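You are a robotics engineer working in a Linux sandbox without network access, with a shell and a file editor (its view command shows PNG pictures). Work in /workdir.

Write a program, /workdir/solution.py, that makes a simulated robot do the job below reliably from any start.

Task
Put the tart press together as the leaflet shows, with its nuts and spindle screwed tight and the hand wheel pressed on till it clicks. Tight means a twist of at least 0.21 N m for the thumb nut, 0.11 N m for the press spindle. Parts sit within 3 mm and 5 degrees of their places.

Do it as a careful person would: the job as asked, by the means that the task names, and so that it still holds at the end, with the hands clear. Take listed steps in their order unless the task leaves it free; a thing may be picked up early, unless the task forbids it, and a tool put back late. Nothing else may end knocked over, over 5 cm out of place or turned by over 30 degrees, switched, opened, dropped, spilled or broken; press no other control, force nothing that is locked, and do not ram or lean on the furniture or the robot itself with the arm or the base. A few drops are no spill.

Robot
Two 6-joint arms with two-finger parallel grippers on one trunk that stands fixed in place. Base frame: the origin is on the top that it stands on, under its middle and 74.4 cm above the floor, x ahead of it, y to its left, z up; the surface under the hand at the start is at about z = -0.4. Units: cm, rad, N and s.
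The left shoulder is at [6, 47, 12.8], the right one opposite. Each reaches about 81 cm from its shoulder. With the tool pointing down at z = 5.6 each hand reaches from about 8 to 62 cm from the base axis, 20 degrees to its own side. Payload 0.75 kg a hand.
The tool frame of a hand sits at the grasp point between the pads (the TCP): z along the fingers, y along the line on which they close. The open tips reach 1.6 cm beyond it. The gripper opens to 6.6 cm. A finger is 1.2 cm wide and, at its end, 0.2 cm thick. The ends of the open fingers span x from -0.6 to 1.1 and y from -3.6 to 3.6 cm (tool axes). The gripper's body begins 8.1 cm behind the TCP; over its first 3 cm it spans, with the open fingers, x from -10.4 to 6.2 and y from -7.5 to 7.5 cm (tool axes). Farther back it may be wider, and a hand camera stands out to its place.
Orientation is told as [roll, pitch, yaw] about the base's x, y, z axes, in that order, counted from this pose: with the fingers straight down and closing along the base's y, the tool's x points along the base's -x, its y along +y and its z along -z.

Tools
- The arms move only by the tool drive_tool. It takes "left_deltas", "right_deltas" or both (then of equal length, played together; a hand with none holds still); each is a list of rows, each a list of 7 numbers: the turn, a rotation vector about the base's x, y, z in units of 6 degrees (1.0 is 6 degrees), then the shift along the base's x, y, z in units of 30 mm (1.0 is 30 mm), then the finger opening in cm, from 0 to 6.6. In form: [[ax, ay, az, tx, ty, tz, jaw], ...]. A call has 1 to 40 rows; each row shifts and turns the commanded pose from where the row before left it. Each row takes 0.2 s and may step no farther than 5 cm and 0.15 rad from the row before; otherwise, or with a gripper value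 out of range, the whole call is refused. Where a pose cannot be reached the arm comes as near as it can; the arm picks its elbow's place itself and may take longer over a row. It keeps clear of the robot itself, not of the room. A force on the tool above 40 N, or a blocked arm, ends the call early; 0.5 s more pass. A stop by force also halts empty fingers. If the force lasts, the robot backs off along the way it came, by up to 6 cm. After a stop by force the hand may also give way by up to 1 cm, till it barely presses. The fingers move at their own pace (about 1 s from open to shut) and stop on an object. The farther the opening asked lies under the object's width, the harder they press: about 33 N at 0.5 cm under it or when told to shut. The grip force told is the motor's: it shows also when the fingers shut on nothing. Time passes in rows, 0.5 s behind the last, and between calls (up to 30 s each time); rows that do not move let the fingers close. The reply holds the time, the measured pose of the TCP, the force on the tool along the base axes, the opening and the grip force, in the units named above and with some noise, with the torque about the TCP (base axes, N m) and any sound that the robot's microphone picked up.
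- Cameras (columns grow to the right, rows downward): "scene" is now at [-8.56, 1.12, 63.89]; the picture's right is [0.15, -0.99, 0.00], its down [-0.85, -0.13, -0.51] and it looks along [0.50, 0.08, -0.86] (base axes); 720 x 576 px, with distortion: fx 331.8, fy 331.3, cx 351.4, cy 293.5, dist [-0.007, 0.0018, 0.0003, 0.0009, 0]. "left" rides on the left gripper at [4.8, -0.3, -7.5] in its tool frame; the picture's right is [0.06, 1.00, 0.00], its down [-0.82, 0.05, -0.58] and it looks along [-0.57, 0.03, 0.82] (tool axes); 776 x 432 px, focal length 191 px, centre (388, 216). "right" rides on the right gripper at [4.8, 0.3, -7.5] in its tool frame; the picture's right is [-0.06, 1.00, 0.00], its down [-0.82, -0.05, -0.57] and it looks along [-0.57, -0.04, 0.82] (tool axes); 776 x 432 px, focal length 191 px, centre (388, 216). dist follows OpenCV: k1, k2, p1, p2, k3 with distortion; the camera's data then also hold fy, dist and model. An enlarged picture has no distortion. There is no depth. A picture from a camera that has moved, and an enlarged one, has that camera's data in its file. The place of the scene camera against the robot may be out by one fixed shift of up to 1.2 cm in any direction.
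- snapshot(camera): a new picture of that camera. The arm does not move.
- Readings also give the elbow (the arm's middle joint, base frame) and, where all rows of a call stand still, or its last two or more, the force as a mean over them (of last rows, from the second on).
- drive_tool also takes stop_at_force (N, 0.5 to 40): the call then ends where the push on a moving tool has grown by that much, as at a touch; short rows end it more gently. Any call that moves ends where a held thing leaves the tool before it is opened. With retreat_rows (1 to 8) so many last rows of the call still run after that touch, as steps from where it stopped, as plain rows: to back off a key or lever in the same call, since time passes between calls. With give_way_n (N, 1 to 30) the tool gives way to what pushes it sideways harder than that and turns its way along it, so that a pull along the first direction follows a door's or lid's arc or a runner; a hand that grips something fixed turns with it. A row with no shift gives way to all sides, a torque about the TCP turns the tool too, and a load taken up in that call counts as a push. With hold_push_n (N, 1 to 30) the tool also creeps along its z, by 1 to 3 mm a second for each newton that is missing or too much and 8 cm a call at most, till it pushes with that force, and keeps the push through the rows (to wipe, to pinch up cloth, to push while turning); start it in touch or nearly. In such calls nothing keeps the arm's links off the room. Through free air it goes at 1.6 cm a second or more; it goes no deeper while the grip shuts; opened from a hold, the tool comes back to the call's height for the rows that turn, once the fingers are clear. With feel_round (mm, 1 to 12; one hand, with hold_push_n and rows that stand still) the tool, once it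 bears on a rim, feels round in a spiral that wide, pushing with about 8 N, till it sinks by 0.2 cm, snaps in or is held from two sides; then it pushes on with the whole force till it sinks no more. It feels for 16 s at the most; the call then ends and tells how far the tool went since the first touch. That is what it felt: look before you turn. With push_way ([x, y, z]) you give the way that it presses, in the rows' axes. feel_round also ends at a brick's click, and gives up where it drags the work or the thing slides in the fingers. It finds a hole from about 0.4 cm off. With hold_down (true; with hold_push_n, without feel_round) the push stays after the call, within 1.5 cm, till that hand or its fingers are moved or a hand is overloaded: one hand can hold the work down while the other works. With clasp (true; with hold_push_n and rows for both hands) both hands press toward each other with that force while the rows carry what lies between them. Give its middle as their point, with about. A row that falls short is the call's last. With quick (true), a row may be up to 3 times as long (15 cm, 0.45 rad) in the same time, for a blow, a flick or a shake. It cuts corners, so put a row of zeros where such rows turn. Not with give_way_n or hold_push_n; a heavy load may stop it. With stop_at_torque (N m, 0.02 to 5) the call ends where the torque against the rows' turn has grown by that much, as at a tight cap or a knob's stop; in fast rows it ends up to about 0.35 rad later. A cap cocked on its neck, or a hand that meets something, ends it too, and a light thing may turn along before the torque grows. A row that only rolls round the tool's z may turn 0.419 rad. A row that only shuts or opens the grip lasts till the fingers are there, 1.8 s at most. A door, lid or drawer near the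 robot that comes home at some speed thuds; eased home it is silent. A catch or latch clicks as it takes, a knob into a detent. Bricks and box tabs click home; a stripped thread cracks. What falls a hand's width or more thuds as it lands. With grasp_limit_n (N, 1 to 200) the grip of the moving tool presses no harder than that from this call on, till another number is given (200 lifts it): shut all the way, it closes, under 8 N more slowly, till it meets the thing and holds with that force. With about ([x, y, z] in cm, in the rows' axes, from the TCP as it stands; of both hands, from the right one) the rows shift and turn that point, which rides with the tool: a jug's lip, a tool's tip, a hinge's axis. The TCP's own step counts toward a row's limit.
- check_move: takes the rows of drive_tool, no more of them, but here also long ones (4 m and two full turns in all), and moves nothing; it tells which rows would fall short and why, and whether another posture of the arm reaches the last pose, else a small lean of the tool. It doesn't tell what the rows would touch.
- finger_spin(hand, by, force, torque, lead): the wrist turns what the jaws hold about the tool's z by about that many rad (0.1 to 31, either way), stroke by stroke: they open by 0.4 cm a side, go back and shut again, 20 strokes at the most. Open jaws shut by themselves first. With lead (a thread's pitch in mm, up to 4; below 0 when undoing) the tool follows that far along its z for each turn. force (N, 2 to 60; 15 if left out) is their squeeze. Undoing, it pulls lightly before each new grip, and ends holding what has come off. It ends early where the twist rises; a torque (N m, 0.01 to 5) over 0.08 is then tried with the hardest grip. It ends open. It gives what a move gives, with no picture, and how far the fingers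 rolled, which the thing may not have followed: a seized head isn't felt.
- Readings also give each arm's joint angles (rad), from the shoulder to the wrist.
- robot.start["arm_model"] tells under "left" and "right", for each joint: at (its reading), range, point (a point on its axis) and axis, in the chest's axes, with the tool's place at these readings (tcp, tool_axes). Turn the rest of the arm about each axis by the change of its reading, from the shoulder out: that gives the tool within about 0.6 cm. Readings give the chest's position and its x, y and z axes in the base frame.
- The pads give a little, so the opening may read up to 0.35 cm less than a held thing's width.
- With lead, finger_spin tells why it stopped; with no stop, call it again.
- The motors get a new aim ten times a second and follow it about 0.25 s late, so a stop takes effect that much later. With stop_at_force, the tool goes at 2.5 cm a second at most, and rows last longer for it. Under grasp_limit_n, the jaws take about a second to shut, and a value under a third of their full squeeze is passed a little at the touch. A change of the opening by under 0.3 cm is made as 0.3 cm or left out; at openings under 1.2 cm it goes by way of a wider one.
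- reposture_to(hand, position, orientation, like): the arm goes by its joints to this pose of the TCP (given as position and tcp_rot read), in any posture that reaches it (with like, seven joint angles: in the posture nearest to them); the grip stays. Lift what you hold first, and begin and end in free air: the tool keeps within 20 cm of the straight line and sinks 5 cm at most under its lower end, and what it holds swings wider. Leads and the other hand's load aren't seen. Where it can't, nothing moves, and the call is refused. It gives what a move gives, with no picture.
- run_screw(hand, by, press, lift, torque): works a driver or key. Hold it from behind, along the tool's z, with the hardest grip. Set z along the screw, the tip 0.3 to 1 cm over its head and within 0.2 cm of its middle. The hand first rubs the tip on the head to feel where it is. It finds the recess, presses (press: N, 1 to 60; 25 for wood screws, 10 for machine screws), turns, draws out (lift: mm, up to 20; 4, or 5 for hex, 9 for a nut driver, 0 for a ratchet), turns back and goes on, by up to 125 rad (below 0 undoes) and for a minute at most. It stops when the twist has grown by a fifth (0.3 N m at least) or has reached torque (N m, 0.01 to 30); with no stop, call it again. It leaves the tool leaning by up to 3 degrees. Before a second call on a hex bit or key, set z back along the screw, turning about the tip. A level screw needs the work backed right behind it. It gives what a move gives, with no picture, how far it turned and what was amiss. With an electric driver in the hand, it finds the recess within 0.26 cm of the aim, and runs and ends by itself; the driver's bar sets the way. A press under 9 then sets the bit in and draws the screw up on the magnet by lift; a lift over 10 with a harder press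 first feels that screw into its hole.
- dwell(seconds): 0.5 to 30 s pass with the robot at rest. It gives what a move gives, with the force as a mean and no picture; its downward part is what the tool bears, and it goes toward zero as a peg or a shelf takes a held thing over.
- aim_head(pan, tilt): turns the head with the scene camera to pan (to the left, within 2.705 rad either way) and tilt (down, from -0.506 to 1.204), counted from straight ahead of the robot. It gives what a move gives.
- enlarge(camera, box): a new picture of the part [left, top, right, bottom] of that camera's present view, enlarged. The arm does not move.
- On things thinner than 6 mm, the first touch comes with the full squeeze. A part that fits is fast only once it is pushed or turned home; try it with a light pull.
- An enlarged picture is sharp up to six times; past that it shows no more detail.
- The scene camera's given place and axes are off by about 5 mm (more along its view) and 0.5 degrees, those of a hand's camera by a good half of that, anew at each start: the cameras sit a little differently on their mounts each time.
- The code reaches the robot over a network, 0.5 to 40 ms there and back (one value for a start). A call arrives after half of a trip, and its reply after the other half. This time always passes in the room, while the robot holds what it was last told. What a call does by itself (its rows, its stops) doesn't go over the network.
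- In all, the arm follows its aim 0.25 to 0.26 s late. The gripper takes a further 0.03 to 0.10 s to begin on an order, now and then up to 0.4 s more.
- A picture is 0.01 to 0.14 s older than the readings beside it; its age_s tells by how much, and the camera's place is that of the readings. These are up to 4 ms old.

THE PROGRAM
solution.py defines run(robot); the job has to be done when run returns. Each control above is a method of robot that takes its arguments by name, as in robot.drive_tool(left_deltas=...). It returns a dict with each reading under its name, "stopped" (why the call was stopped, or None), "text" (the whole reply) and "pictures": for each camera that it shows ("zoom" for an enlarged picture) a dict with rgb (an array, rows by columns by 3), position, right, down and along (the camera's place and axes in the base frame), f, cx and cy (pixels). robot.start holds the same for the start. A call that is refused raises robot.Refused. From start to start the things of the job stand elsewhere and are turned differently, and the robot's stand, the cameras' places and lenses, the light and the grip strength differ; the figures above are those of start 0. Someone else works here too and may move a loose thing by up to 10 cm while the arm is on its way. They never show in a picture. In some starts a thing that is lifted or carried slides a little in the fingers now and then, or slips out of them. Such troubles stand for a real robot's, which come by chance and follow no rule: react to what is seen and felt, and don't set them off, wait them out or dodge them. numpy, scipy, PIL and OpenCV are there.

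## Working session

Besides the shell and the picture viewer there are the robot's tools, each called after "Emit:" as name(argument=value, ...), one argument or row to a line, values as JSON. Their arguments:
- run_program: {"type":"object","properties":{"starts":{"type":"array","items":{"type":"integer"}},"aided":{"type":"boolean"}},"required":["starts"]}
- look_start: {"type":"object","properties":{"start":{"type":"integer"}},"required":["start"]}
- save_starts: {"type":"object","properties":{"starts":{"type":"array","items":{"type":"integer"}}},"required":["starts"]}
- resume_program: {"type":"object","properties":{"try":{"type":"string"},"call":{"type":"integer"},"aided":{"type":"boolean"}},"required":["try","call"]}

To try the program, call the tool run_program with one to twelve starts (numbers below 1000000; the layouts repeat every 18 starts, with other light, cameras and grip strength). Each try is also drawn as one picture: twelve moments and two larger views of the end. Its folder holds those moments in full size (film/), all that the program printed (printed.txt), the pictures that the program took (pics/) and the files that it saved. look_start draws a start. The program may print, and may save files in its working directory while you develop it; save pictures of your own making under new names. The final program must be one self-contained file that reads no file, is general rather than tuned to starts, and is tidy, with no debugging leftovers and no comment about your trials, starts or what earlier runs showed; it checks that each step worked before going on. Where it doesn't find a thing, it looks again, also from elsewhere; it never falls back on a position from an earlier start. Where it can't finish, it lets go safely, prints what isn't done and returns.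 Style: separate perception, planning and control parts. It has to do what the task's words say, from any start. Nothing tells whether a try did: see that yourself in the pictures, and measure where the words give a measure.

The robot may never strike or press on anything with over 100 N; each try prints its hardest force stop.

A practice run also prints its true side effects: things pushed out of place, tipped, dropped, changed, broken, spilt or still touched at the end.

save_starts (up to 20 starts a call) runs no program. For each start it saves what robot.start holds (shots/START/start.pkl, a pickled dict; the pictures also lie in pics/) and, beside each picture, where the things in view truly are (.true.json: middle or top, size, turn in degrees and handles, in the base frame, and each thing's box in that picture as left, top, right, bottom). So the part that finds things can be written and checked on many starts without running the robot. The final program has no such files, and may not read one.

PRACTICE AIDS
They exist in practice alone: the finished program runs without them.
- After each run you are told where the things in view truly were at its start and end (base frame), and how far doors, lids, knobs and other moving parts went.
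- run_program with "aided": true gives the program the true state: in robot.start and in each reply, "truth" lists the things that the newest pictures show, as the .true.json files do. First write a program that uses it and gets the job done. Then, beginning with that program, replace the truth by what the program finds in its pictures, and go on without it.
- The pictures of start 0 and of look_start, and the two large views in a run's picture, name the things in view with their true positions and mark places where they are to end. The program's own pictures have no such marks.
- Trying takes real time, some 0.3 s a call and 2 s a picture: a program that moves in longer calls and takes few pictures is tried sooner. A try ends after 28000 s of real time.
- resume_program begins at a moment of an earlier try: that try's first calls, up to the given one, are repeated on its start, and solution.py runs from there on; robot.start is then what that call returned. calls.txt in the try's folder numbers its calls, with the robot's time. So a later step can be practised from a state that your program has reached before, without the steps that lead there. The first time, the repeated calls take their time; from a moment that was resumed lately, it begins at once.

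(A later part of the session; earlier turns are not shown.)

Emit:
run_program(
  starts=[53,43,47,50,51,37,41,42,44,49],
)

```text
start 53: the program ran to its end; ended at 1747 s after 1357 calls; force stops 0; side effects: none; picture: runs/039_start53/film.png
truly, at the start (base frame, cm): tart press base middle [34.7, 11.2, 7.4], turned -98.0 degrees; centring peg middle [18.5, 12.5, -0.1], turned -25.0 degrees; cup die middle [47.6, 9.9, 0.4], turned 68.0 degrees; fluted tart tin middle [12.9, -16.3, 0.1], turned -86.0 degrees; pillar spring middle [19.8, -11.1, 2.6], turned -55.0 degrees; guide bush middle [21.8, 6.5, 0.2], turned 131.0 degrees; shell punch middle [37.4, -11.4, 1.8], turned -136.0 degrees; centring peg middle [43.0, 27.9, -0.1], turned 69.0 degrees; cup die middle [15.1, -29.4, 0.4], turned 117.0 degrees; fluted tart tin middle [46.2, -24.0, 0.1], turned -47.0 degrees; pillar spring middle [53.0, -29.5, 2.6], turned -6.0 degrees; guide bush middle [8.9, 24.6, 0.2], turned -31.0 degrees; shell punch middle [54.9, -13.1, 1.8], turned 11.0 degrees; punch plate middle [19.9, 54.6, -0.3], turned -89.0 degrees; pressure bar middle [44.4, 37.4, -0.3], turned 50.0 degrees; press bridge middle [35.4, 40.4, 0.3], turned -94.0 degrees
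truly, at the end (base frame, cm): tart press base middle [34.7, 11.2, 7.4], turned -98.0 degrees; cup die middle [34.3, 7.4, 3.2], turned 159.0 degrees; fluted tart tin middle [34.2, 7.3, 4.1], turned -75.0 degrees; pillar spring middle [33.4, 1.6, 4.8], turned -34.0 degrees; guide bush middle [33.4, 1.6, 9.5], turned 139.0 degrees; shell punch middle [34.2, 7.6, 8.7], turned -118.0 degrees; cup die middle [35.3, 14.8, 3.2], turned 156.0 degrees; fluted tart tin middle [35.2, 14.9, 4.1], turned 43.0 degrees; pillar spring middle [36.0, 20.9, 4.8], turned 86.0 degrees; guide bush middle [36.0, 20.8, 9.4], turned 17.0 degrees; shell punch middle [35.1, 14.9, 8.7], turned -154.0 degrees; punch plate middle [34.6, 11.2, 8.9], turned 82.0 degrees; pressure bar middle [34.7, 11.2, 11.1], turned -98.0 degrees; press bridge middle [34.7, 11.1, 14.3], turned -97.0 degrees; thumb nut middle [36.0, 20.8, 15.5], turned -48.0 degrees; thumb nut middle [33.4, 1.6, 15.5], turned -81.0 degrees
The press is put together.

start 43: the program ran to its end; ended at 2036 s after 1515 calls; force stops 0; side effects: none; picture: runs/039_start43/film.png
truly, at the start (base frame, cm): tart press base middle [39.8, 10.7, 8.2], turned 62.0 degrees; centring peg middle [0.5, 17.1, 0.8], turned -41.0 degrees; cup die middle [36.1, -24.0, 1.2], turned -165.0 degrees; fluted tart tin middle [36.7, -13.8, 0.9], turned -38.0 degrees; pillar spring middle [48.8, -15.3, 3.4], turned 4.0 degrees; guide bush middle [24.7, -21.2, 1.0], turned -136.0 degrees; shell punch middle [60.3, -17.5, 2.6], turned -118.0 degrees; centring peg middle [44.5, -10.8, 0.8], turned -119.0 degrees; cup die middle [16.7, -30.7, 1.2], turned -116.0 degrees; fluted tart tin middle [18.9, -7.6, 0.9], turned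 131.0 degrees; pillar spring middle [36.2, -33.8, 3.4], turned -57.0 degrees; guide bush middle [46.0, -23.2, 1.0], turned 13.0 degrees; shell punch middle [28.0, -29.8, 2.6], turned 105.0 degrees; punch plate middle [22.1, 36.5, 0.5], turned -83.0 degrees; pressure bar middle [18.6, 13.9, 0.5], turned 129.0 degrees; press bridge middle [30.0, 42.3, 1.1], turned -75.0 degrees
truly, at the end (base frame, cm): tart press base middle [39.8, 10.7, 8.2], turned 62.0 degrees; cup die middle [38.1, 7.4, 4.0], turned -26.0 degrees; fluted tart tin middle [41.5, 13.9, 4.9], turned -54.0 degrees; pillar spring middle [35.1, 2.1, 5.6], turned 26.0 degrees; guide bush middle [35.2, 2.2, 10.4], turned 139.0 degrees; shell punch middle [38.0, 7.5, 9.5], turned -60.0 degrees; cup die middle [41.6, 13.9, 4.0], turned -168.0 degrees; fluted tart tin middle [38.1, 7.4, 4.9], turned -129.0 degrees; pillar spring middle [44.5, 19.3, 5.6], turned -71.0 degrees; guide bush middle [44.4, 19.3, 10.2], turned -175.0 degrees; shell punch middle [41.5, 14.0, 9.5], turned 156.0 degrees; punch plate middle [39.8, 10.7, 9.7], turned -118.0 degrees; pressure bar middle [39.8, 10.7, 11.9], turned 62.0 degrees; press bridge middle [39.8, 10.7, 15.1], turned 62.0 degrees; thumb nut middle [44.4, 19.3, 16.3], turned -132.0 degrees; thumb nut middle [35.2, 2.2, 16.3], turned 158.0 degrees
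The press is put together.

start 47: the program ran to its end; ended at 1717 s after 1332 calls; force stops 0; side effects: none; picture: runs/039_start47/film.png
truly, at the start (base frame, cm): tart press base middle [38.6, 2.4, 7.8], turned -95.0 degrees; centring peg middle [45.6, 34.3, 0.3], turned -10.0 degrees; cup die middle [14.5, -24.3, 0.7], turned -73.0 degrees; fluted tart tin middle [24.2, -29.7, 0.5], turned 126.0 degrees; pillar spring middle [38.2, -39.9, 2.9], turned 135.0 degrees; guide bush middle [35.0, -14.3, 0.5], turned -4.0 degrees; shell punch middle [47.1, -18.3, 2.2], turned 56.0 degrees; centring peg middle [26.1, -9.7, 0.3], turned -166.0 degrees; cup die middle [9.9, -11.5, 0.7], turned 51.0 degrees; fluted tart tin middle [24.0, 3.2, 0.5], turned 160.0 degrees; pillar spring middle [30.9, -21.4, 2.9], turned 65.0 degrees; guide bush middle [25.5, 10.7, 0.5], turned 67.0 degrees; shell punch middle [35.3, -30.1, 2.2], turned -87.0 degrees; punch plate middle [12.4, 24.4, 0.0], turned -139.0 degrees; pressure bar middle [50.8, 17.3, 0.0], turned 108.0 degrees; press bridge middle [37.5, 31.1, 0.6], turned -95.0 degrees
truly, at the end (base frame, cm): tart press base middle [38.7, 2.4, 7.8], turned -95.0 degrees; cup die middle [39.1, 6.1, 3.5], turned 24.0 degrees; fluted tart tin middle [39.0, 6.2, 4.5], turned -118.0 degrees; pillar spring middle [39.4, 12.1, 5.1], turned -128.0 degrees; guide bush middle [37.9, -7.3, 9.8], turned 18.0 degrees; shell punch middle [38.5, -1.3, 9.1], turned 74.0 degrees; cup die middle [38.4, -1.2, 3.5], turned 97.0 degrees; fluted tart tin middle [38.4, -1.2, 4.5], turned 171.0 degrees; pillar spring middle [37.8, -7.3, 5.1], turned 78.0 degrees; guide bush middle [39.5, 12.1, 9.8], turned -12.0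 degrees; shell punch middle [39.1, 6.1, 9.1], turned -24.0 degrees; punch plate middle [38.7, 2.4, 9.2], turned 85.0 degrees; pressure bar middle [38.9, 2.4, 11.4], turned 85.0 degrees; press bridge middle [38.6, 2.4, 14.6], turned 85.0 degrees; thumb nut middle [37.9, -7.3, 15.8], turned -165.0 degrees; thumb nut middle [39.4, 12.1, 15.8], turned -16.0 degrees
The press is put together.

start 50: the program ran to its end; ended at 1518 s after 1161 calls; force stops 1, the hardest at 44 N; side effects: none; picture: runs/039_start50/film.png
truly, at the start (base frame, cm): tart press base middle [33.1, 13.0, 8.2], turned -92.0 degrees; centring peg middle [16.3, 27.9, 0.7], turned 170.0 degrees; cup die middle [23.9, -13.8, 1.1], turned -146.0 degrees; fluted tart tin middle [60.3, -17.0, 0.9], turned -55.0 degrees; pillar spring middle [26.1, -6.1, 3.3], turned 71.0 degrees; guide bush middle [19.4, 13.3, 0.9], turned 103.0 degrees; shell punch middle [11.2, -2.1, 2.6], turned -80.0 degrees; centring peg middle [23.1, 17.7, 0.7], turned -83.0 degrees; cup die middle [23.1, -30.4, 1.1], turned -76.0 degrees; fluted tart tin middle [40.4, -7.6, 0.9], turned -13.0 degrees; pillar spring middle [17.8, -3.8, 3.3], turned 152.0 degrees; guide bush middle [31.8, -14.6, 0.9], turned -121.0 degrees; shell punch middle [44.9, 3.5, 2.6], turned 175.0 degrees; punch plate middle [21.2, 51.3, 0.4], turned 94.0 degrees; pressure bar middle [38.9, 33.2, 0.4], turned 96.0 degrees; press bridge middle [31.7, 43.6, 1.0], turned -90.0 degrees
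truly, at the end (base frame, cm): tart press base middle [33.1, 13.0, 8.2], turned -92.0 degrees; cup die middle [33.0, 9.2, 3.9], turned -122.0 degrees; fluted tart tin middle [33.3, 16.6, 4.9], turned -111.0 degrees; pillar spring middle [32.7, 3.4, 5.5], turned 85.0 degrees; guide bush middle [32.7, 3.3, 10.2], turned 106.0 degrees; shell punch middle [33.3, 16.6, 9.5], turned -85.0 degrees; cup die middle [33.3, 16.6, 3.9], turned -33.0 degrees; fluted tart tin middle [33.1, 9.2, 4.9], turned -3.0 degrees; pillar spring middle [33.5, 22.8, 5.5], turned -177.0 degrees; guide bush middle [33.5, 22.6, 10.2], turned -56.0 degrees; shell punch middle [33.0, 9.2, 9.5], turned -171.0 degrees; punch plate middle [33.1, 12.9, 9.6], turned 87.0 degrees; pressure bar middle [33.2, 12.9, 11.8], turned 88.0 degrees; press bridge middle [33.1, 13.0, 15.0], turned -92.0 degrees; thumb nut middle [32.7, 3.3, 16.2], turned -29.0 degrees; thumb nut middle [33.5, 22.7, 16.2], turned 59.0 degrees
The press is put together.

start 51: the program ran to its end; ended at 1968 s after 1511 calls; force stops 0; side effects: none; picture: runs/039_start51/film.png
truly, at the start (base frame, cm): tart press base middle [32.2, 5.9, 7.5], turned -84.0 degrees; centring peg middle [41.1, 19.8, 0.0], turned -28.0 degrees; cup die middle [41.3, -22.4, 0.4], turned 70.0 degrees; fluted tart tin middle [36.1, -12.8, 0.2], turned 90.0 degrees; pillar spring middle [11.0, -4.0, 2.6], turned 159.0 degrees; guide bush middle [20.8, 16.7, 0.2], turned 94.0 degrees; shell punch middle [53.0, -35.5, 1.9], turned 9.0 degrees; centring peg middle [29.0, -11.2, 0.0], turned -71.0 degrees; cup die middle [22.6, -18.6, 0.4], turned -19.0 degrees; fluted tart tin middle [18.5, 2.6, 0.2], turned 87.0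 degrees; pillar spring middle [22.4, -30.2, 2.6], turned 71.0 degrees; guide bush middle [13.1, -24.6, 0.2], turned -130.0 degrees; shell punch middle [27.2, -37.0, 1.9], turned -111.0 degrees; punch plate middle [7.7, 32.5, -0.3], turned -169.0 degrees; pressure bar middle [39.8, 27.4, -0.3], turned -162.0 degrees; press bridge middle [26.2, 38.4, 0.3], turned -82.0 degrees
truly, at the end (base frame, cm): tart press base middle [32.2, 5.8, 7.5], turned -84.0 degrees; cup die middle [31.9, 9.5, 3.2], turned 25.0 degrees; fluted tart tin middle [31.8, 9.6, 4.2], turned 36.0 degrees; pillar spring middle [33.2, -3.8, 4.8], turned 125.0 degrees; guide bush middle [33.3, -3.8, 9.5], turned -15.0 degrees; shell punch middle [31.8, 9.5, 8.8], turned 13.0 degrees; cup die middle [32.7, 2.3, 3.2], turned -21.0 degrees; fluted tart tin middle [32.7, 2.2, 4.2], turned 106.0 degrees; pillar spring middle [31.1, 15.5, 4.8], turned 144.0 degrees; guide bush middle [31.2, 15.5, 9.5], turned -97.0 degrees; shell punch middle [32.7, 2.2, 8.8], turned 117.0 degrees; punch plate middle [32.2, 5.9, 8.9], turned -84.0 degrees; pressure bar middle [32.3, 5.9, 11.1], turned 96.0 degrees; press bridge middle [32.3, 5.9, 14.3], turned -84.0 degrees; thumb nut middle [31.2, 15.5, 15.5], turned -27.0 degrees; thumb nut middle [33.3, -3.8, 15.5], turned 7.0 degrees
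The press is put together.

start 37: the program ran to its end; ended at 892 s after 706 calls; force stops 0; side effects: none; picture: runs/039_start37/film.png
truly, at the start (base frame, cm): tart press base middle [36.1, 3.9, 8.3], turned -90.0 degrees; centring peg middle [12.5, 20.2, 0.8], turned 163.0 degrees; cup die middle [24.3, 2.7, 1.2], turned 35.0 degrees; fluted tart tin middle [43.1, -24.2, 1.0], turned -92.0 degrees; pillar spring middle [35.4, -40.9, 3.4], turned 13.0 degrees; guide bush middle [25.8, -5.5, 1.0], turned -164.0 degrees; shell punch middle [40.6, -16.3, 2.7], turned 92.0 degrees; centring peg middle [34.1, -11.9, 0.8], turned -98.0 degrees; cup die middle [8.5, -14.7, 1.2], turned -36.0 degrees; fluted tart tin middle [22.5, -30.0, 1.0], turned -3.0 degrees; pillar spring middle [15.7, -34.6, 3.4], turned -153.0 degrees; guide bush middle [10.9, -2.8, 1.0], turned -75.0 degrees; shell punch middle [55.0, -29.4, 2.7], turned -62.0 degrees; punch plate middle [21.8, 38.2, 0.5], turned -87.0 degrees; pressure bar middle [41.2, 23.6, 0.5], turned 165.0 degrees; press bridge middle [30.3, 37.4, 1.1], turned -82.0 degrees
truly, at the end (base frame, cm): tart press base middle [36.1, 3.9, 8.3], turned -90.0 degrees; cup die middle [36.2, 0.1, 4.0], turned 154.0 degrees; fluted tart tin middle [36.1, 0.2, 5.0], turned 5.0 degrees; pillar spring middle [38.0, -49.0, 1.3], turned 16.0 degrees; guide bush middle [25.8, -5.5, 1.0], turned -164.0 degrees; shell punch middle [40.6, -16.3, 2.7], turned 92.0 degrees; cup die middle [36.1, 7.7, 4.0], turned -163.0 degrees; fluted tart tin middle [36.1, 7.7, 5.0], turned -70.0 degrees; pillar spring middle [36.1, -5.7, 5.6], turned 0.0 degrees; guide bush middle [10.9, -2.8, 1.0], turned -75.0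 degrees; shell punch middle [55.0, -29.4, 2.7], turned -62.0 degrees; punch plate middle [21.8, 38.2, 0.5], turned -87.0 degrees; pressure bar middle [41.2, 23.6, 0.5], turned 165.0 degrees; press bridge middle [30.3, 37.4, 1.1], turned -82.0 degrees; thumb nut middle [47.0, 35.2, 0.7], turned -127.0 degrees; thumb nut middle [7.2, 35.0, 0.7], turned -130.0 degrees
Not fitted: spring, plate, bush, bush, punch, punch, bar, bridge, nut, nut, spindle, wheel.

start 41: the program ran to its end; ended at 1034 s after 811 calls; force stops 0; side effects: none; picture: runs/039_start41/film.png
truly, at the start (base frame, cm): tart press base middle [35.2, 4.9, 7.9], turned -84.0 degrees; centring peg middle [22.9, 10.5, 0.4], turned -125.0 degrees; cup die middle [16.1, 4.2, 0.9], turned 98.0 degrees; fluted tart tin middle [21.4, -22.3, 0.6], turned 76.0 degrees; pillar spring middle [14.3, -23.2, 3.1], turned -143.0 degrees; guide bush middle [48.7, 8.1, 0.7], turned 39.0 degrees; shell punch middle [16.2, -10.1, 2.3], turned 145.0 degrees; centring peg middle [8.5, 8.9, 0.4], turned 71.0 degrees; cup die middle [30.4, -29.7, 0.9], turned 119.0 degrees; fluted tart tin middle [55.1, -25.6, 0.6], turned 4.0 degrees; pillar spring middle [31.9, -17.3, 3.1], turned 72.0 degrees; guide bush middle [41.2, -17.1, 0.7], turned -179.0 degrees; shell punch middle [47.0, -1.4, 2.3], turned -3.0 degrees; punch plate middle [21.3, 32.1, 0.2], turned -119.0 degrees; pressure bar middle [52.1, 39.1, 0.2], turned -134.0 degrees; press bridge middle [33.3, 42.6, 0.8], turned -91.0 degrees
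truly, at the end (base frame, cm): tart press base middle [35.2, 4.9, 7.9], turned -84.0 degrees; cup die middle [35.7, 1.1, 3.7], turned -127.0 degrees; fluted tart tin middle [35.7, 1.1, 4.6], turned -37.0 degrees; pillar spring middle [34.2, 14.5, 5.3], turned -131.0 degrees; guide bush middle [34.2, 14.5, 9.9], turned 33.0 degrees; shell punch middle [34.9, 8.6, 9.2], turned 168.0 degrees; cup die middle [34.9, 8.6, 3.7], turned 48.0 degrees; fluted tart tin middle [34.9, 8.6, 4.6], turned 47.0 degrees; pillar spring middle [36.2, -4.8, 5.3], turned 75.0 degrees; guide bush middle [36.3, -4.8, 9.9], turned -168.0 degrees; shell punch middle [35.7, 1.3, 9.2], turned -14.0 degrees; punch plate middle [35.3, 4.9, 9.4], turned -84.0 degrees; pressure bar middle [35.4, 4.9, 11.6], turned 96.0 degrees; press bridge middle [35.2, 4.9, 14.8], turned -84.0 degrees; thumb nut middle [38.5, 22.4, 0.4], turned -88.0 degrees; thumb nut middle [46.2, 15.8, 0.4], turned 168.0 degrees
Not fitted: bridge, nut, nut, spindle, wheel.

start 42: the program ran to its end; ended at 1571 s after 1141 calls; force stops 0; side effects: none; picture: runs/039_start42/film.png
truly, at the start (base frame, cm): tart press base middle [39.7, 8.2, 7.9], turned -85.0 degrees; centring peg middle [12.7, 37.1, 0.4], turned -79.0 degrees; cup die middle [26.9, 10.7, 0.8], turned 93.0 degrees; fluted tart tin middle [12.1, -14.2, 0.6], turned 25.0 degrees; pillar spring middle [27.9, -2.3, 3.0], turned 173.0 degrees; guide bush middle [7.5, 4.4, 0.6], turned -98.0 degrees; shell punch middle [33.1, -15.4, 2.3], turned -84.0 degrees; centring peg middle [32.8, 26.1, 0.4], turned 6.0 degrees; cup die middle [40.5, -24.7, 0.8], turned 64.0 degrees; fluted tart tin middle [56.5, -26.3, 0.6], turned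 172.0 degrees; pillar spring middle [40.7, -12.1, 3.0], turned 16.0 degrees; guide bush middle [17.1, 1.2, 0.6], turned 132.0 degrees; shell punch middle [15.7, -31.6, 2.3], turned -108.0 degrees; punch plate middle [26.2, 36.6, 0.1], turned -92.0 degrees; pressure bar middle [51.9, 31.8, 0.1], turned 164.0 degrees; press bridge middle [48.0, 52.6, 0.7], turned -7.0 degrees
truly, at the end (base frame, cm): tart press base middle [40.7, 8.9, 7.9], turned -80.0 degrees; cup die middle [41.5, 5.3, 3.6], turned -147.0 degrees; fluted tart tin middle [41.5, 5.3, 4.6], turned 48.0 degrees; pillar spring middle [42.5, -0.5, 5.2], turned -152.0 degrees; guide bush middle [39.0, 18.5, 9.8], turned -70.0 degrees; shell punch middle [41.5, 5.4, 9.1], turned 103.0 degrees; cup die middle [40.2, 12.5, 3.6], turned 140.0 degrees; fluted tart tin middle [40.1, 12.6, 4.6], turned -178.0 degrees; pillar spring middle [39.1, 18.5, 5.2], turned 54.0 degrees; guide bush middle [42.5, -0.6, 10.0], turned 109.0 degrees; shell punch middle [40.0, 12.6, 9.1], turned -46.0 degrees; punch plate middle [40.7, 9.0, 9.3], turned -80.0 degrees; pressure bar middle [40.8, 9.0, 11.5], turned 101.0 degrees; press bridge middle [40.7, 8.9, 14.7], turned -79.0 degrees; thumb nut middle [42.4, -0.6, 16.3], turned -121.0 degrees; thumb nut middle [16.5, 16.1, 0.3], turned 0.0 degrees
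Not fitted: nut, nut, spindle, wheel.

start 44: the program ran to its end; ended at 2235 s after 1696 calls; force stops 2, the hardest at 40 N; side effects: none; picture: runs/039_start44/film.png
truly, at the start (base frame, cm): tart press base middle [39.3, 7.9, 7.6], turned -172.0 degrees; centring peg middle [38.9, 19.6, 0.1], turned 41.0 degrees; cup die middle [30.9, -23.2, 0.6], turned -34.0 degrees; fluted tart tin middle [34.4, -7.2, 0.3], turned -103.0 degrees; pillar spring middle [18.7, -14.0, 2.7], turned 120.0 degrees; guide bush middle [45.7, 23.1, 0.4], turned 152.0 degrees; shell punch middle [40.8, -21.9, 2.0], turned -177.0 degrees; centring peg middle [23.4, -12.4, 0.1], turned -75.0 degrees; cup die middle [44.3, -6.3, 0.6], turned -96.0 degrees; fluted tart tin middle [28.8, -37.6, 0.3], turned -57.0 degrees; pillar spring middle [10.0, -16.2, 2.7], turned -114.0 degrees; guide bush middle [18.7, -1.7, 0.4], turned 11.0 degrees; shell punch middle [19.1, -34.4, 2.0], turned -111.0 degrees; punch plate middle [24.7, 34.1, -0.1], turned -86.0 degrees; pressure bar middle [10.7, 15.6, -0.1], turned -52.0 degrees; press bridge middle [34.4, 39.7, 0.5], turned -96.0 degrees
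truly, at the end (base frame, cm): tart press base middle [39.4, 7.9, 7.6], turned -172.0 degrees; cup die middle [43.1, 8.4, 3.4], turned -19.0 degrees; fluted tart tin middle [35.7, 7.4, 4.3], turned -165.0 degrees; pillar spring middle [29.7, 6.5, 4.9], turned 171.0 degrees; guide bush middle [49.0, 9.3, 9.6], turned 79.0 degrees; shell punch middle [35.7, 7.5, 8.9], turned -102.0 degrees; cup die middle [35.8, 7.3, 3.4], turned -117.0 degrees; fluted tart tin middle [43.1, 8.5, 4.3], turned 96.0 degrees; guide bush middle [29.8, 6.6, 9.6], turned 29.0 degrees; shell punch middle [43.0, 8.5, 8.9], turned -120.0 degrees; punch plate middle [39.3, 8.0, 9.0], turned -172.0 degrees; pressure bar middle [39.3, 8.1, 11.2], turned 8.0 degrees; press bridge middle [39.4, 7.9, 14.5], turned 8.0 degrees; thumb nut middle [29.8, 6.5, 15.7], turned 176.0 degrees; thumb nut middle [49.0, 9.3, 15.7], turned 28.0 degrees; press spindle middle [39.4, 7.9, 15.5], turned -146.0 degrees
The press is put together.

start 49: the program ran to its end; ended at 1559 s after 1234 calls; force stops 1, the hardest at 45 N; side effects: none; picture: runs/039_start49/film.png
truly, at the start (base frame, cm): tart press base middle [39.1, 21.2, 7.9], turned -94.0 degrees; centring peg middle [48.0, 15.1, 0.5], turned -74.0 degrees; cup die middle [7.9, -10.3, 0.9], turned 159.0 degrees; fluted tart tin middle [33.1, 1.9, 0.6], turned -88.0 degrees; pillar spring middle [24.9, -16.4, 3.1], turned -90.0 degrees; guide bush middle [37.3, -8.3, 0.7], turned 158.0 degrees; shell punch middle [51.1, 25.4, 2.3], turned -167.0 degrees; centring peg middle [28.1, 11.7, 0.5], turned -112.0 degrees; cup die middle [17.3, 11.3, 0.9], turned -1.0 degrees; fluted tart tin middle [23.6, 18.8, 0.6],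 turned 72.0 degrees; pillar spring middle [29.5, -6.9, 3.1], turned -23.0 degrees; guide bush middle [29.5, 30.0, 0.7], turned -147.0 degrees; shell punch middle [46.7, -5.0, 2.3], turned -15.0 degrees; punch plate middle [21.2, 62.0, 0.2], turned -12.0 degrees; pressure bar middle [61.1, 54.7, 0.2], turned -95.0 degrees; press bridge middle [39.2, 51.5, 0.8], turned -94.0 degrees
truly, at the end (base frame, cm): tart press base middle [39.1, 21.2, 7.9], turned -94.0 degrees; cup die middle [39.4, 24.9, 3.7], turned -76.0 degrees; fluted tart tin middle [39.4, 24.9, 4.6], turned -85.0 degrees; pillar spring middle [39.7, 30.9, 5.3], turned -20.0 degrees; guide bush middle [38.3, 11.6, 9.9], turned 170.0 degrees; shell punch middle [38.8, 17.5, 9.2], turned 162.0 degrees; cup die middle [38.9, 17.4, 3.7], turned -176.0 degrees; fluted tart tin middle [38.9, 17.4, 4.6], turned 65.0 degrees; pillar spring middle [38.4, 11.6, 5.3], turned -4.0 degrees; guide bush middle [39.8, 30.9, 9.9], turned -144.0 degrees; shell punch middle [39.3, 24.9, 9.2], turned -141.0 degrees; punch plate middle [39.0, 21.2, 9.4], turned -94.0 degrees; pressure bar middle [39.0, 21.2, 11.6], turned -94.0 degrees; press bridge middle [39.1, 21.2, 14.8], turned 86.0 degrees; thumb nut middle [38.4, 11.6, 16.0], turned 18.0 degrees; thumb nut middle [39.8, 30.9, 16.0], turned -132.0 degrees
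The press is put together.
```

```bash
cd /workdir && ls && wc -l src/*.py && cat sb.sh mk.sh ov.sh && ./sb.sh 039 2>&1 | cut -c1-260 | head -150
```

```text
bak
dev
mk.sh
mont.py
ov.sh
pics
runs
sb.sh
shots
solution.py
src
start0
   112 src/a_head.py
   227 src/b_shapes.py
   118 src/c_parts.py
    92 src/d_arm.py
   144 src/e_picture.py
   309 src/f_world.py
   247 src/g_detect.py
   385 src/h_plan.py
   140 src/i_control.py
   205 src/j_work.py
   420 src/k_task.py
  2399 total
#!/bin/bash
# sb.sh RUN : setbacks of all starts of a run, repeated ones counted
for d in /workdir/runs/$1_start*; do echo "== ${d##*/} $(tail -1 $d/printed.txt | cut -c1-40) $(tail -1 $d/log.txt)"
grep -E 'SETBACK|RUMMAGED|FORGET|Traceback|Error' $d/log.txt | sed 's/SETBACK //; s/ in row [0-9]* ([a-z]* hand)//; s/ (the readings.*//; s/; the commanded.*//; s/the force on the tool passed its limit//' | cut -c1-110 | awk '{k=$0; sub(/^[0-9|]* /,"",k); if(!(k in n)){o[++m]=k; f[k]=$1} n[k]++} END{for(i=1;i<=m;i++) print "  " f[o[i]], o[i], (n[o[i]]>1?"x" n[o[i]]:"")}'; done
#!/bin/bash
# mk.sh [state.pkl [experiment.py]] : development build ; mk.sh final : clean build
cd /workdir; cat src/*.py > solution.py
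[ "$1" = final ] && exit 0
[ -n "$1" ] && echo "RESUME='/workdir/$1'" >> solution.py || echo "RESUME=None" >> solution.py
cat dev/debug.py $2 >> solution.py; python -c "import ast;ast.parse(open('/workdir/solution.py').read())"
#!/bin/bash
# ov.sh run n n n : montage of overlays -> /tmp/m.png
r=$1; shift; python - "$r" "$@" <<'P'
import sys,cv2,numpy as np,glob
ims=[]
for n in sys.argv[2:]:
    im=cv2.imread(f'/workdir/runs/{sys.argv[1]}/ov/{int(n):04d}.jpg'); 
    if len(sys.argv)>3: im=cv2.resize(im,(776,432),interpolation=cv2.INTER_AREA)
    cv2.putText(im,n,(5,425),0,.6,(0,255,255),2); ims.append(im)
if len(ims)>1:
    ims+=[0*ims[0]]*(len(ims)%2); ims=[np.vstack([np.hstack(ims[i:i+2]) for i in range(0,len(ims),2)])]
cv2.imwrite('/tmp/m.png',ims[0])
P
== 039_start37 Not fitted: spring, plate, bush, bush, p 706|892 END real 1111 cpu 113 MB 387
  251|331 dropped on purpose x2
  252|333 FORGET tin [427.0 -231.8 68.8 0.8 -3.1 -1.7] 
  330|439 FORGET spring [363.4 -433.2 67.7 -3.2 6.9 3.3] 
  339|448 the left arm has no room x33
  348|462 the right arm has no room x11
  400|524 the spring doesn't go home 
  456|595 no spring is to be seen x11
  464|602 FORGET spring [369.9 -453.9 13.8 15.5 -74.4 -164.5] 
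  464|602 the spring offers no grasp x3
  470|602 FORGET spring [387.1 -518.8 13.8 -16.0 73.8 16.0] 
  476|602 FORGET spring [386.9 -518.7 13.8 -16.2 73.5 16.2] 
== 039_start41 Not fitted: bridge, nut, nut, spindle, w 811|1034 END real 1439 cpu 86 MB 358
  107|148 dropped on purpose x2
  108|150 FORGET peg [73.1 76.3 85.9 4.5 3.3 2.7] 
  136|183 FORGET peg [118.0 -1.3 88.1 -32.7 57.3 32.7] 
  808|1026 the bridge doesn't sit in its place x14
== 039_start42 Not fitted: nut, nut, spindle, wheel. 1141|1571 END real 2125 cpu 175 MB 374
  253|333 the tin was missed by the fingers 
  259|341 FORGET tin [117.2 -142.4 0.0 0.0 0.0 0.0] 
  259|341 the tin isn't where it was 
  310|419 dropped on purpose x3
  311|421 FORGET tin [563.1 -254.1 72.7 -0.4 -2.8 -0.3] 
  392|538 FORGET spring [417.2 -126.5 70.3 -4.7 0.9 -0.4] 
  631|872 the bush isn't free to be gripped x2
  632|873 the left arm ended 3 cm off x2
  729|1002 FORGET punch [357.0 -161.6 85.6 -6.6 1.3 2.5] 
  968|1329 the nut was missed by the fingers x6
  1071|1475 the right arm was stopped: the held thing left the tool x2
  1140|1562 no hand can turn the nut x6
== 039_start43 The press is put together. 1515|2036 END real 3415 cpu 205 MB 369
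  286|387 dropped on purpose x4
  287|389 FORGET die [122.2 21.3 102.6 8.2 -0.7 27.5] 
  387|520 FORGET tin [121.6 22.1 68.8 7.6 -3.7 31.6] 
  411|555 FORGET tin [183.5 -76.1 81.4 2.0 0.9 -0.0] 
  705|968 FORGET bush [452.2 -206.9 69.5 1.8 -5.7 -2.2] 
== 039_start44 The press is put together. 1696|2234 END real 4323 cpu 226 MB 353
  211|286 FORGET die [308.2 -232.6 0.0 0.0 0.0 0.0] 
  211|286 the die isn't where it was 
  265|362 dropped on purpose x3
  266|364 FORGET die [151.5 43.9 75.5 -3.3 2.0 99.6] 
  367|496 FORGET spring [185.8 -143.1 0.0 0.0 0.0 -0.3] 
  368|496 FORGET tin [130.0 -80.0 0.0 0.0 0.0 53.3] 
  368|496 the tin isn't where it was put 
  457|626 FORGET spring [137.2 22.7 94.9 0.7 4.6 58.4] 
  466|634 the left arm has no room x2
  478|654 the right arm has no room 
  608|863 FORGET plate [254.7 320.1 98.4 -2.6 4.8 94.8] 
  1148|1551 the nut was missed by the fingers x2
  1215|1639 the left arm was stopped: the held thing left the tool x3
  1366|1796 FORGET nut [490.7 87.8 157.1 0.7 1.0 -79.5] 
  1366|1796 the nut has left its thread 
  1367|1798 the left arm was stopped:  at 40 N x2
  1374|1806 RUMMAGED nut [96.7 0.2 156.5 -0.1 0.1 -7.9] 0.8196077114286175 
== 039_start47 The press is put together. 1332|1717 END real 3423 cpu 135 MB 361
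  790|1025 the nut was missed by the fingers 
  1177|1500 the spindle was missed by the fingers 
  1196|1530 the left arm was stopped: the held thing left the tool 
== 039_start49 The press is put together. 1234|1558 END real 2847 cpu 125 MB 357
  151|189 dropped on purpose x2
  152|191 FORGET die [154.7 122.8 92.2 4.4 -2.2 1.0] 
  600|736 FORGET punch [476.3 -59.8 65.9 -3.3 1.9 1.0] 
  639|788 FORGET punch [150.0 -25.0 12.6 0.0 65.4 -1.8] 
  639|788 the punch isn't where it was put 
== 039_start50 The press is put together. 1161|1518 END real 2976 cpu 119 MB 343
== 039_start51 The press is put together. 1511|1968 END real 3558 cpu 155 MB 352
  30|59 the left arm has no room x6
  223|294 dropped on purpose x3
  224|296 FORGET die [423.9 -234.8 108.4 -3.1 3.9 2.5] 
  424|554 FORGET spring [198.1 -85.4 63.0 -5.0 2.6 24.1] 
  494|661 FORGET spring [133.7 20.3 80.4 3.7 -3.4 53.5] 
  599|805 the plate can't be made out in the fingers 
  1099|1442 the right arm was stopped: the held thing left the tool 
  1486|1932 the wheel doesn't sit in its place 
== 039_start53 The press is put together. 1357|1747 END real 3251 cpu 133 MB 370
  46|78 dropped on purpose 
  47|80 FORGET peg [203.2 149.3 72.5 -5.8 -7.2 -3.7] 
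  908|1145 the nut was missed by the fingers x2
  977|1237 the right arm was stopped: the held thing left the tool 
```

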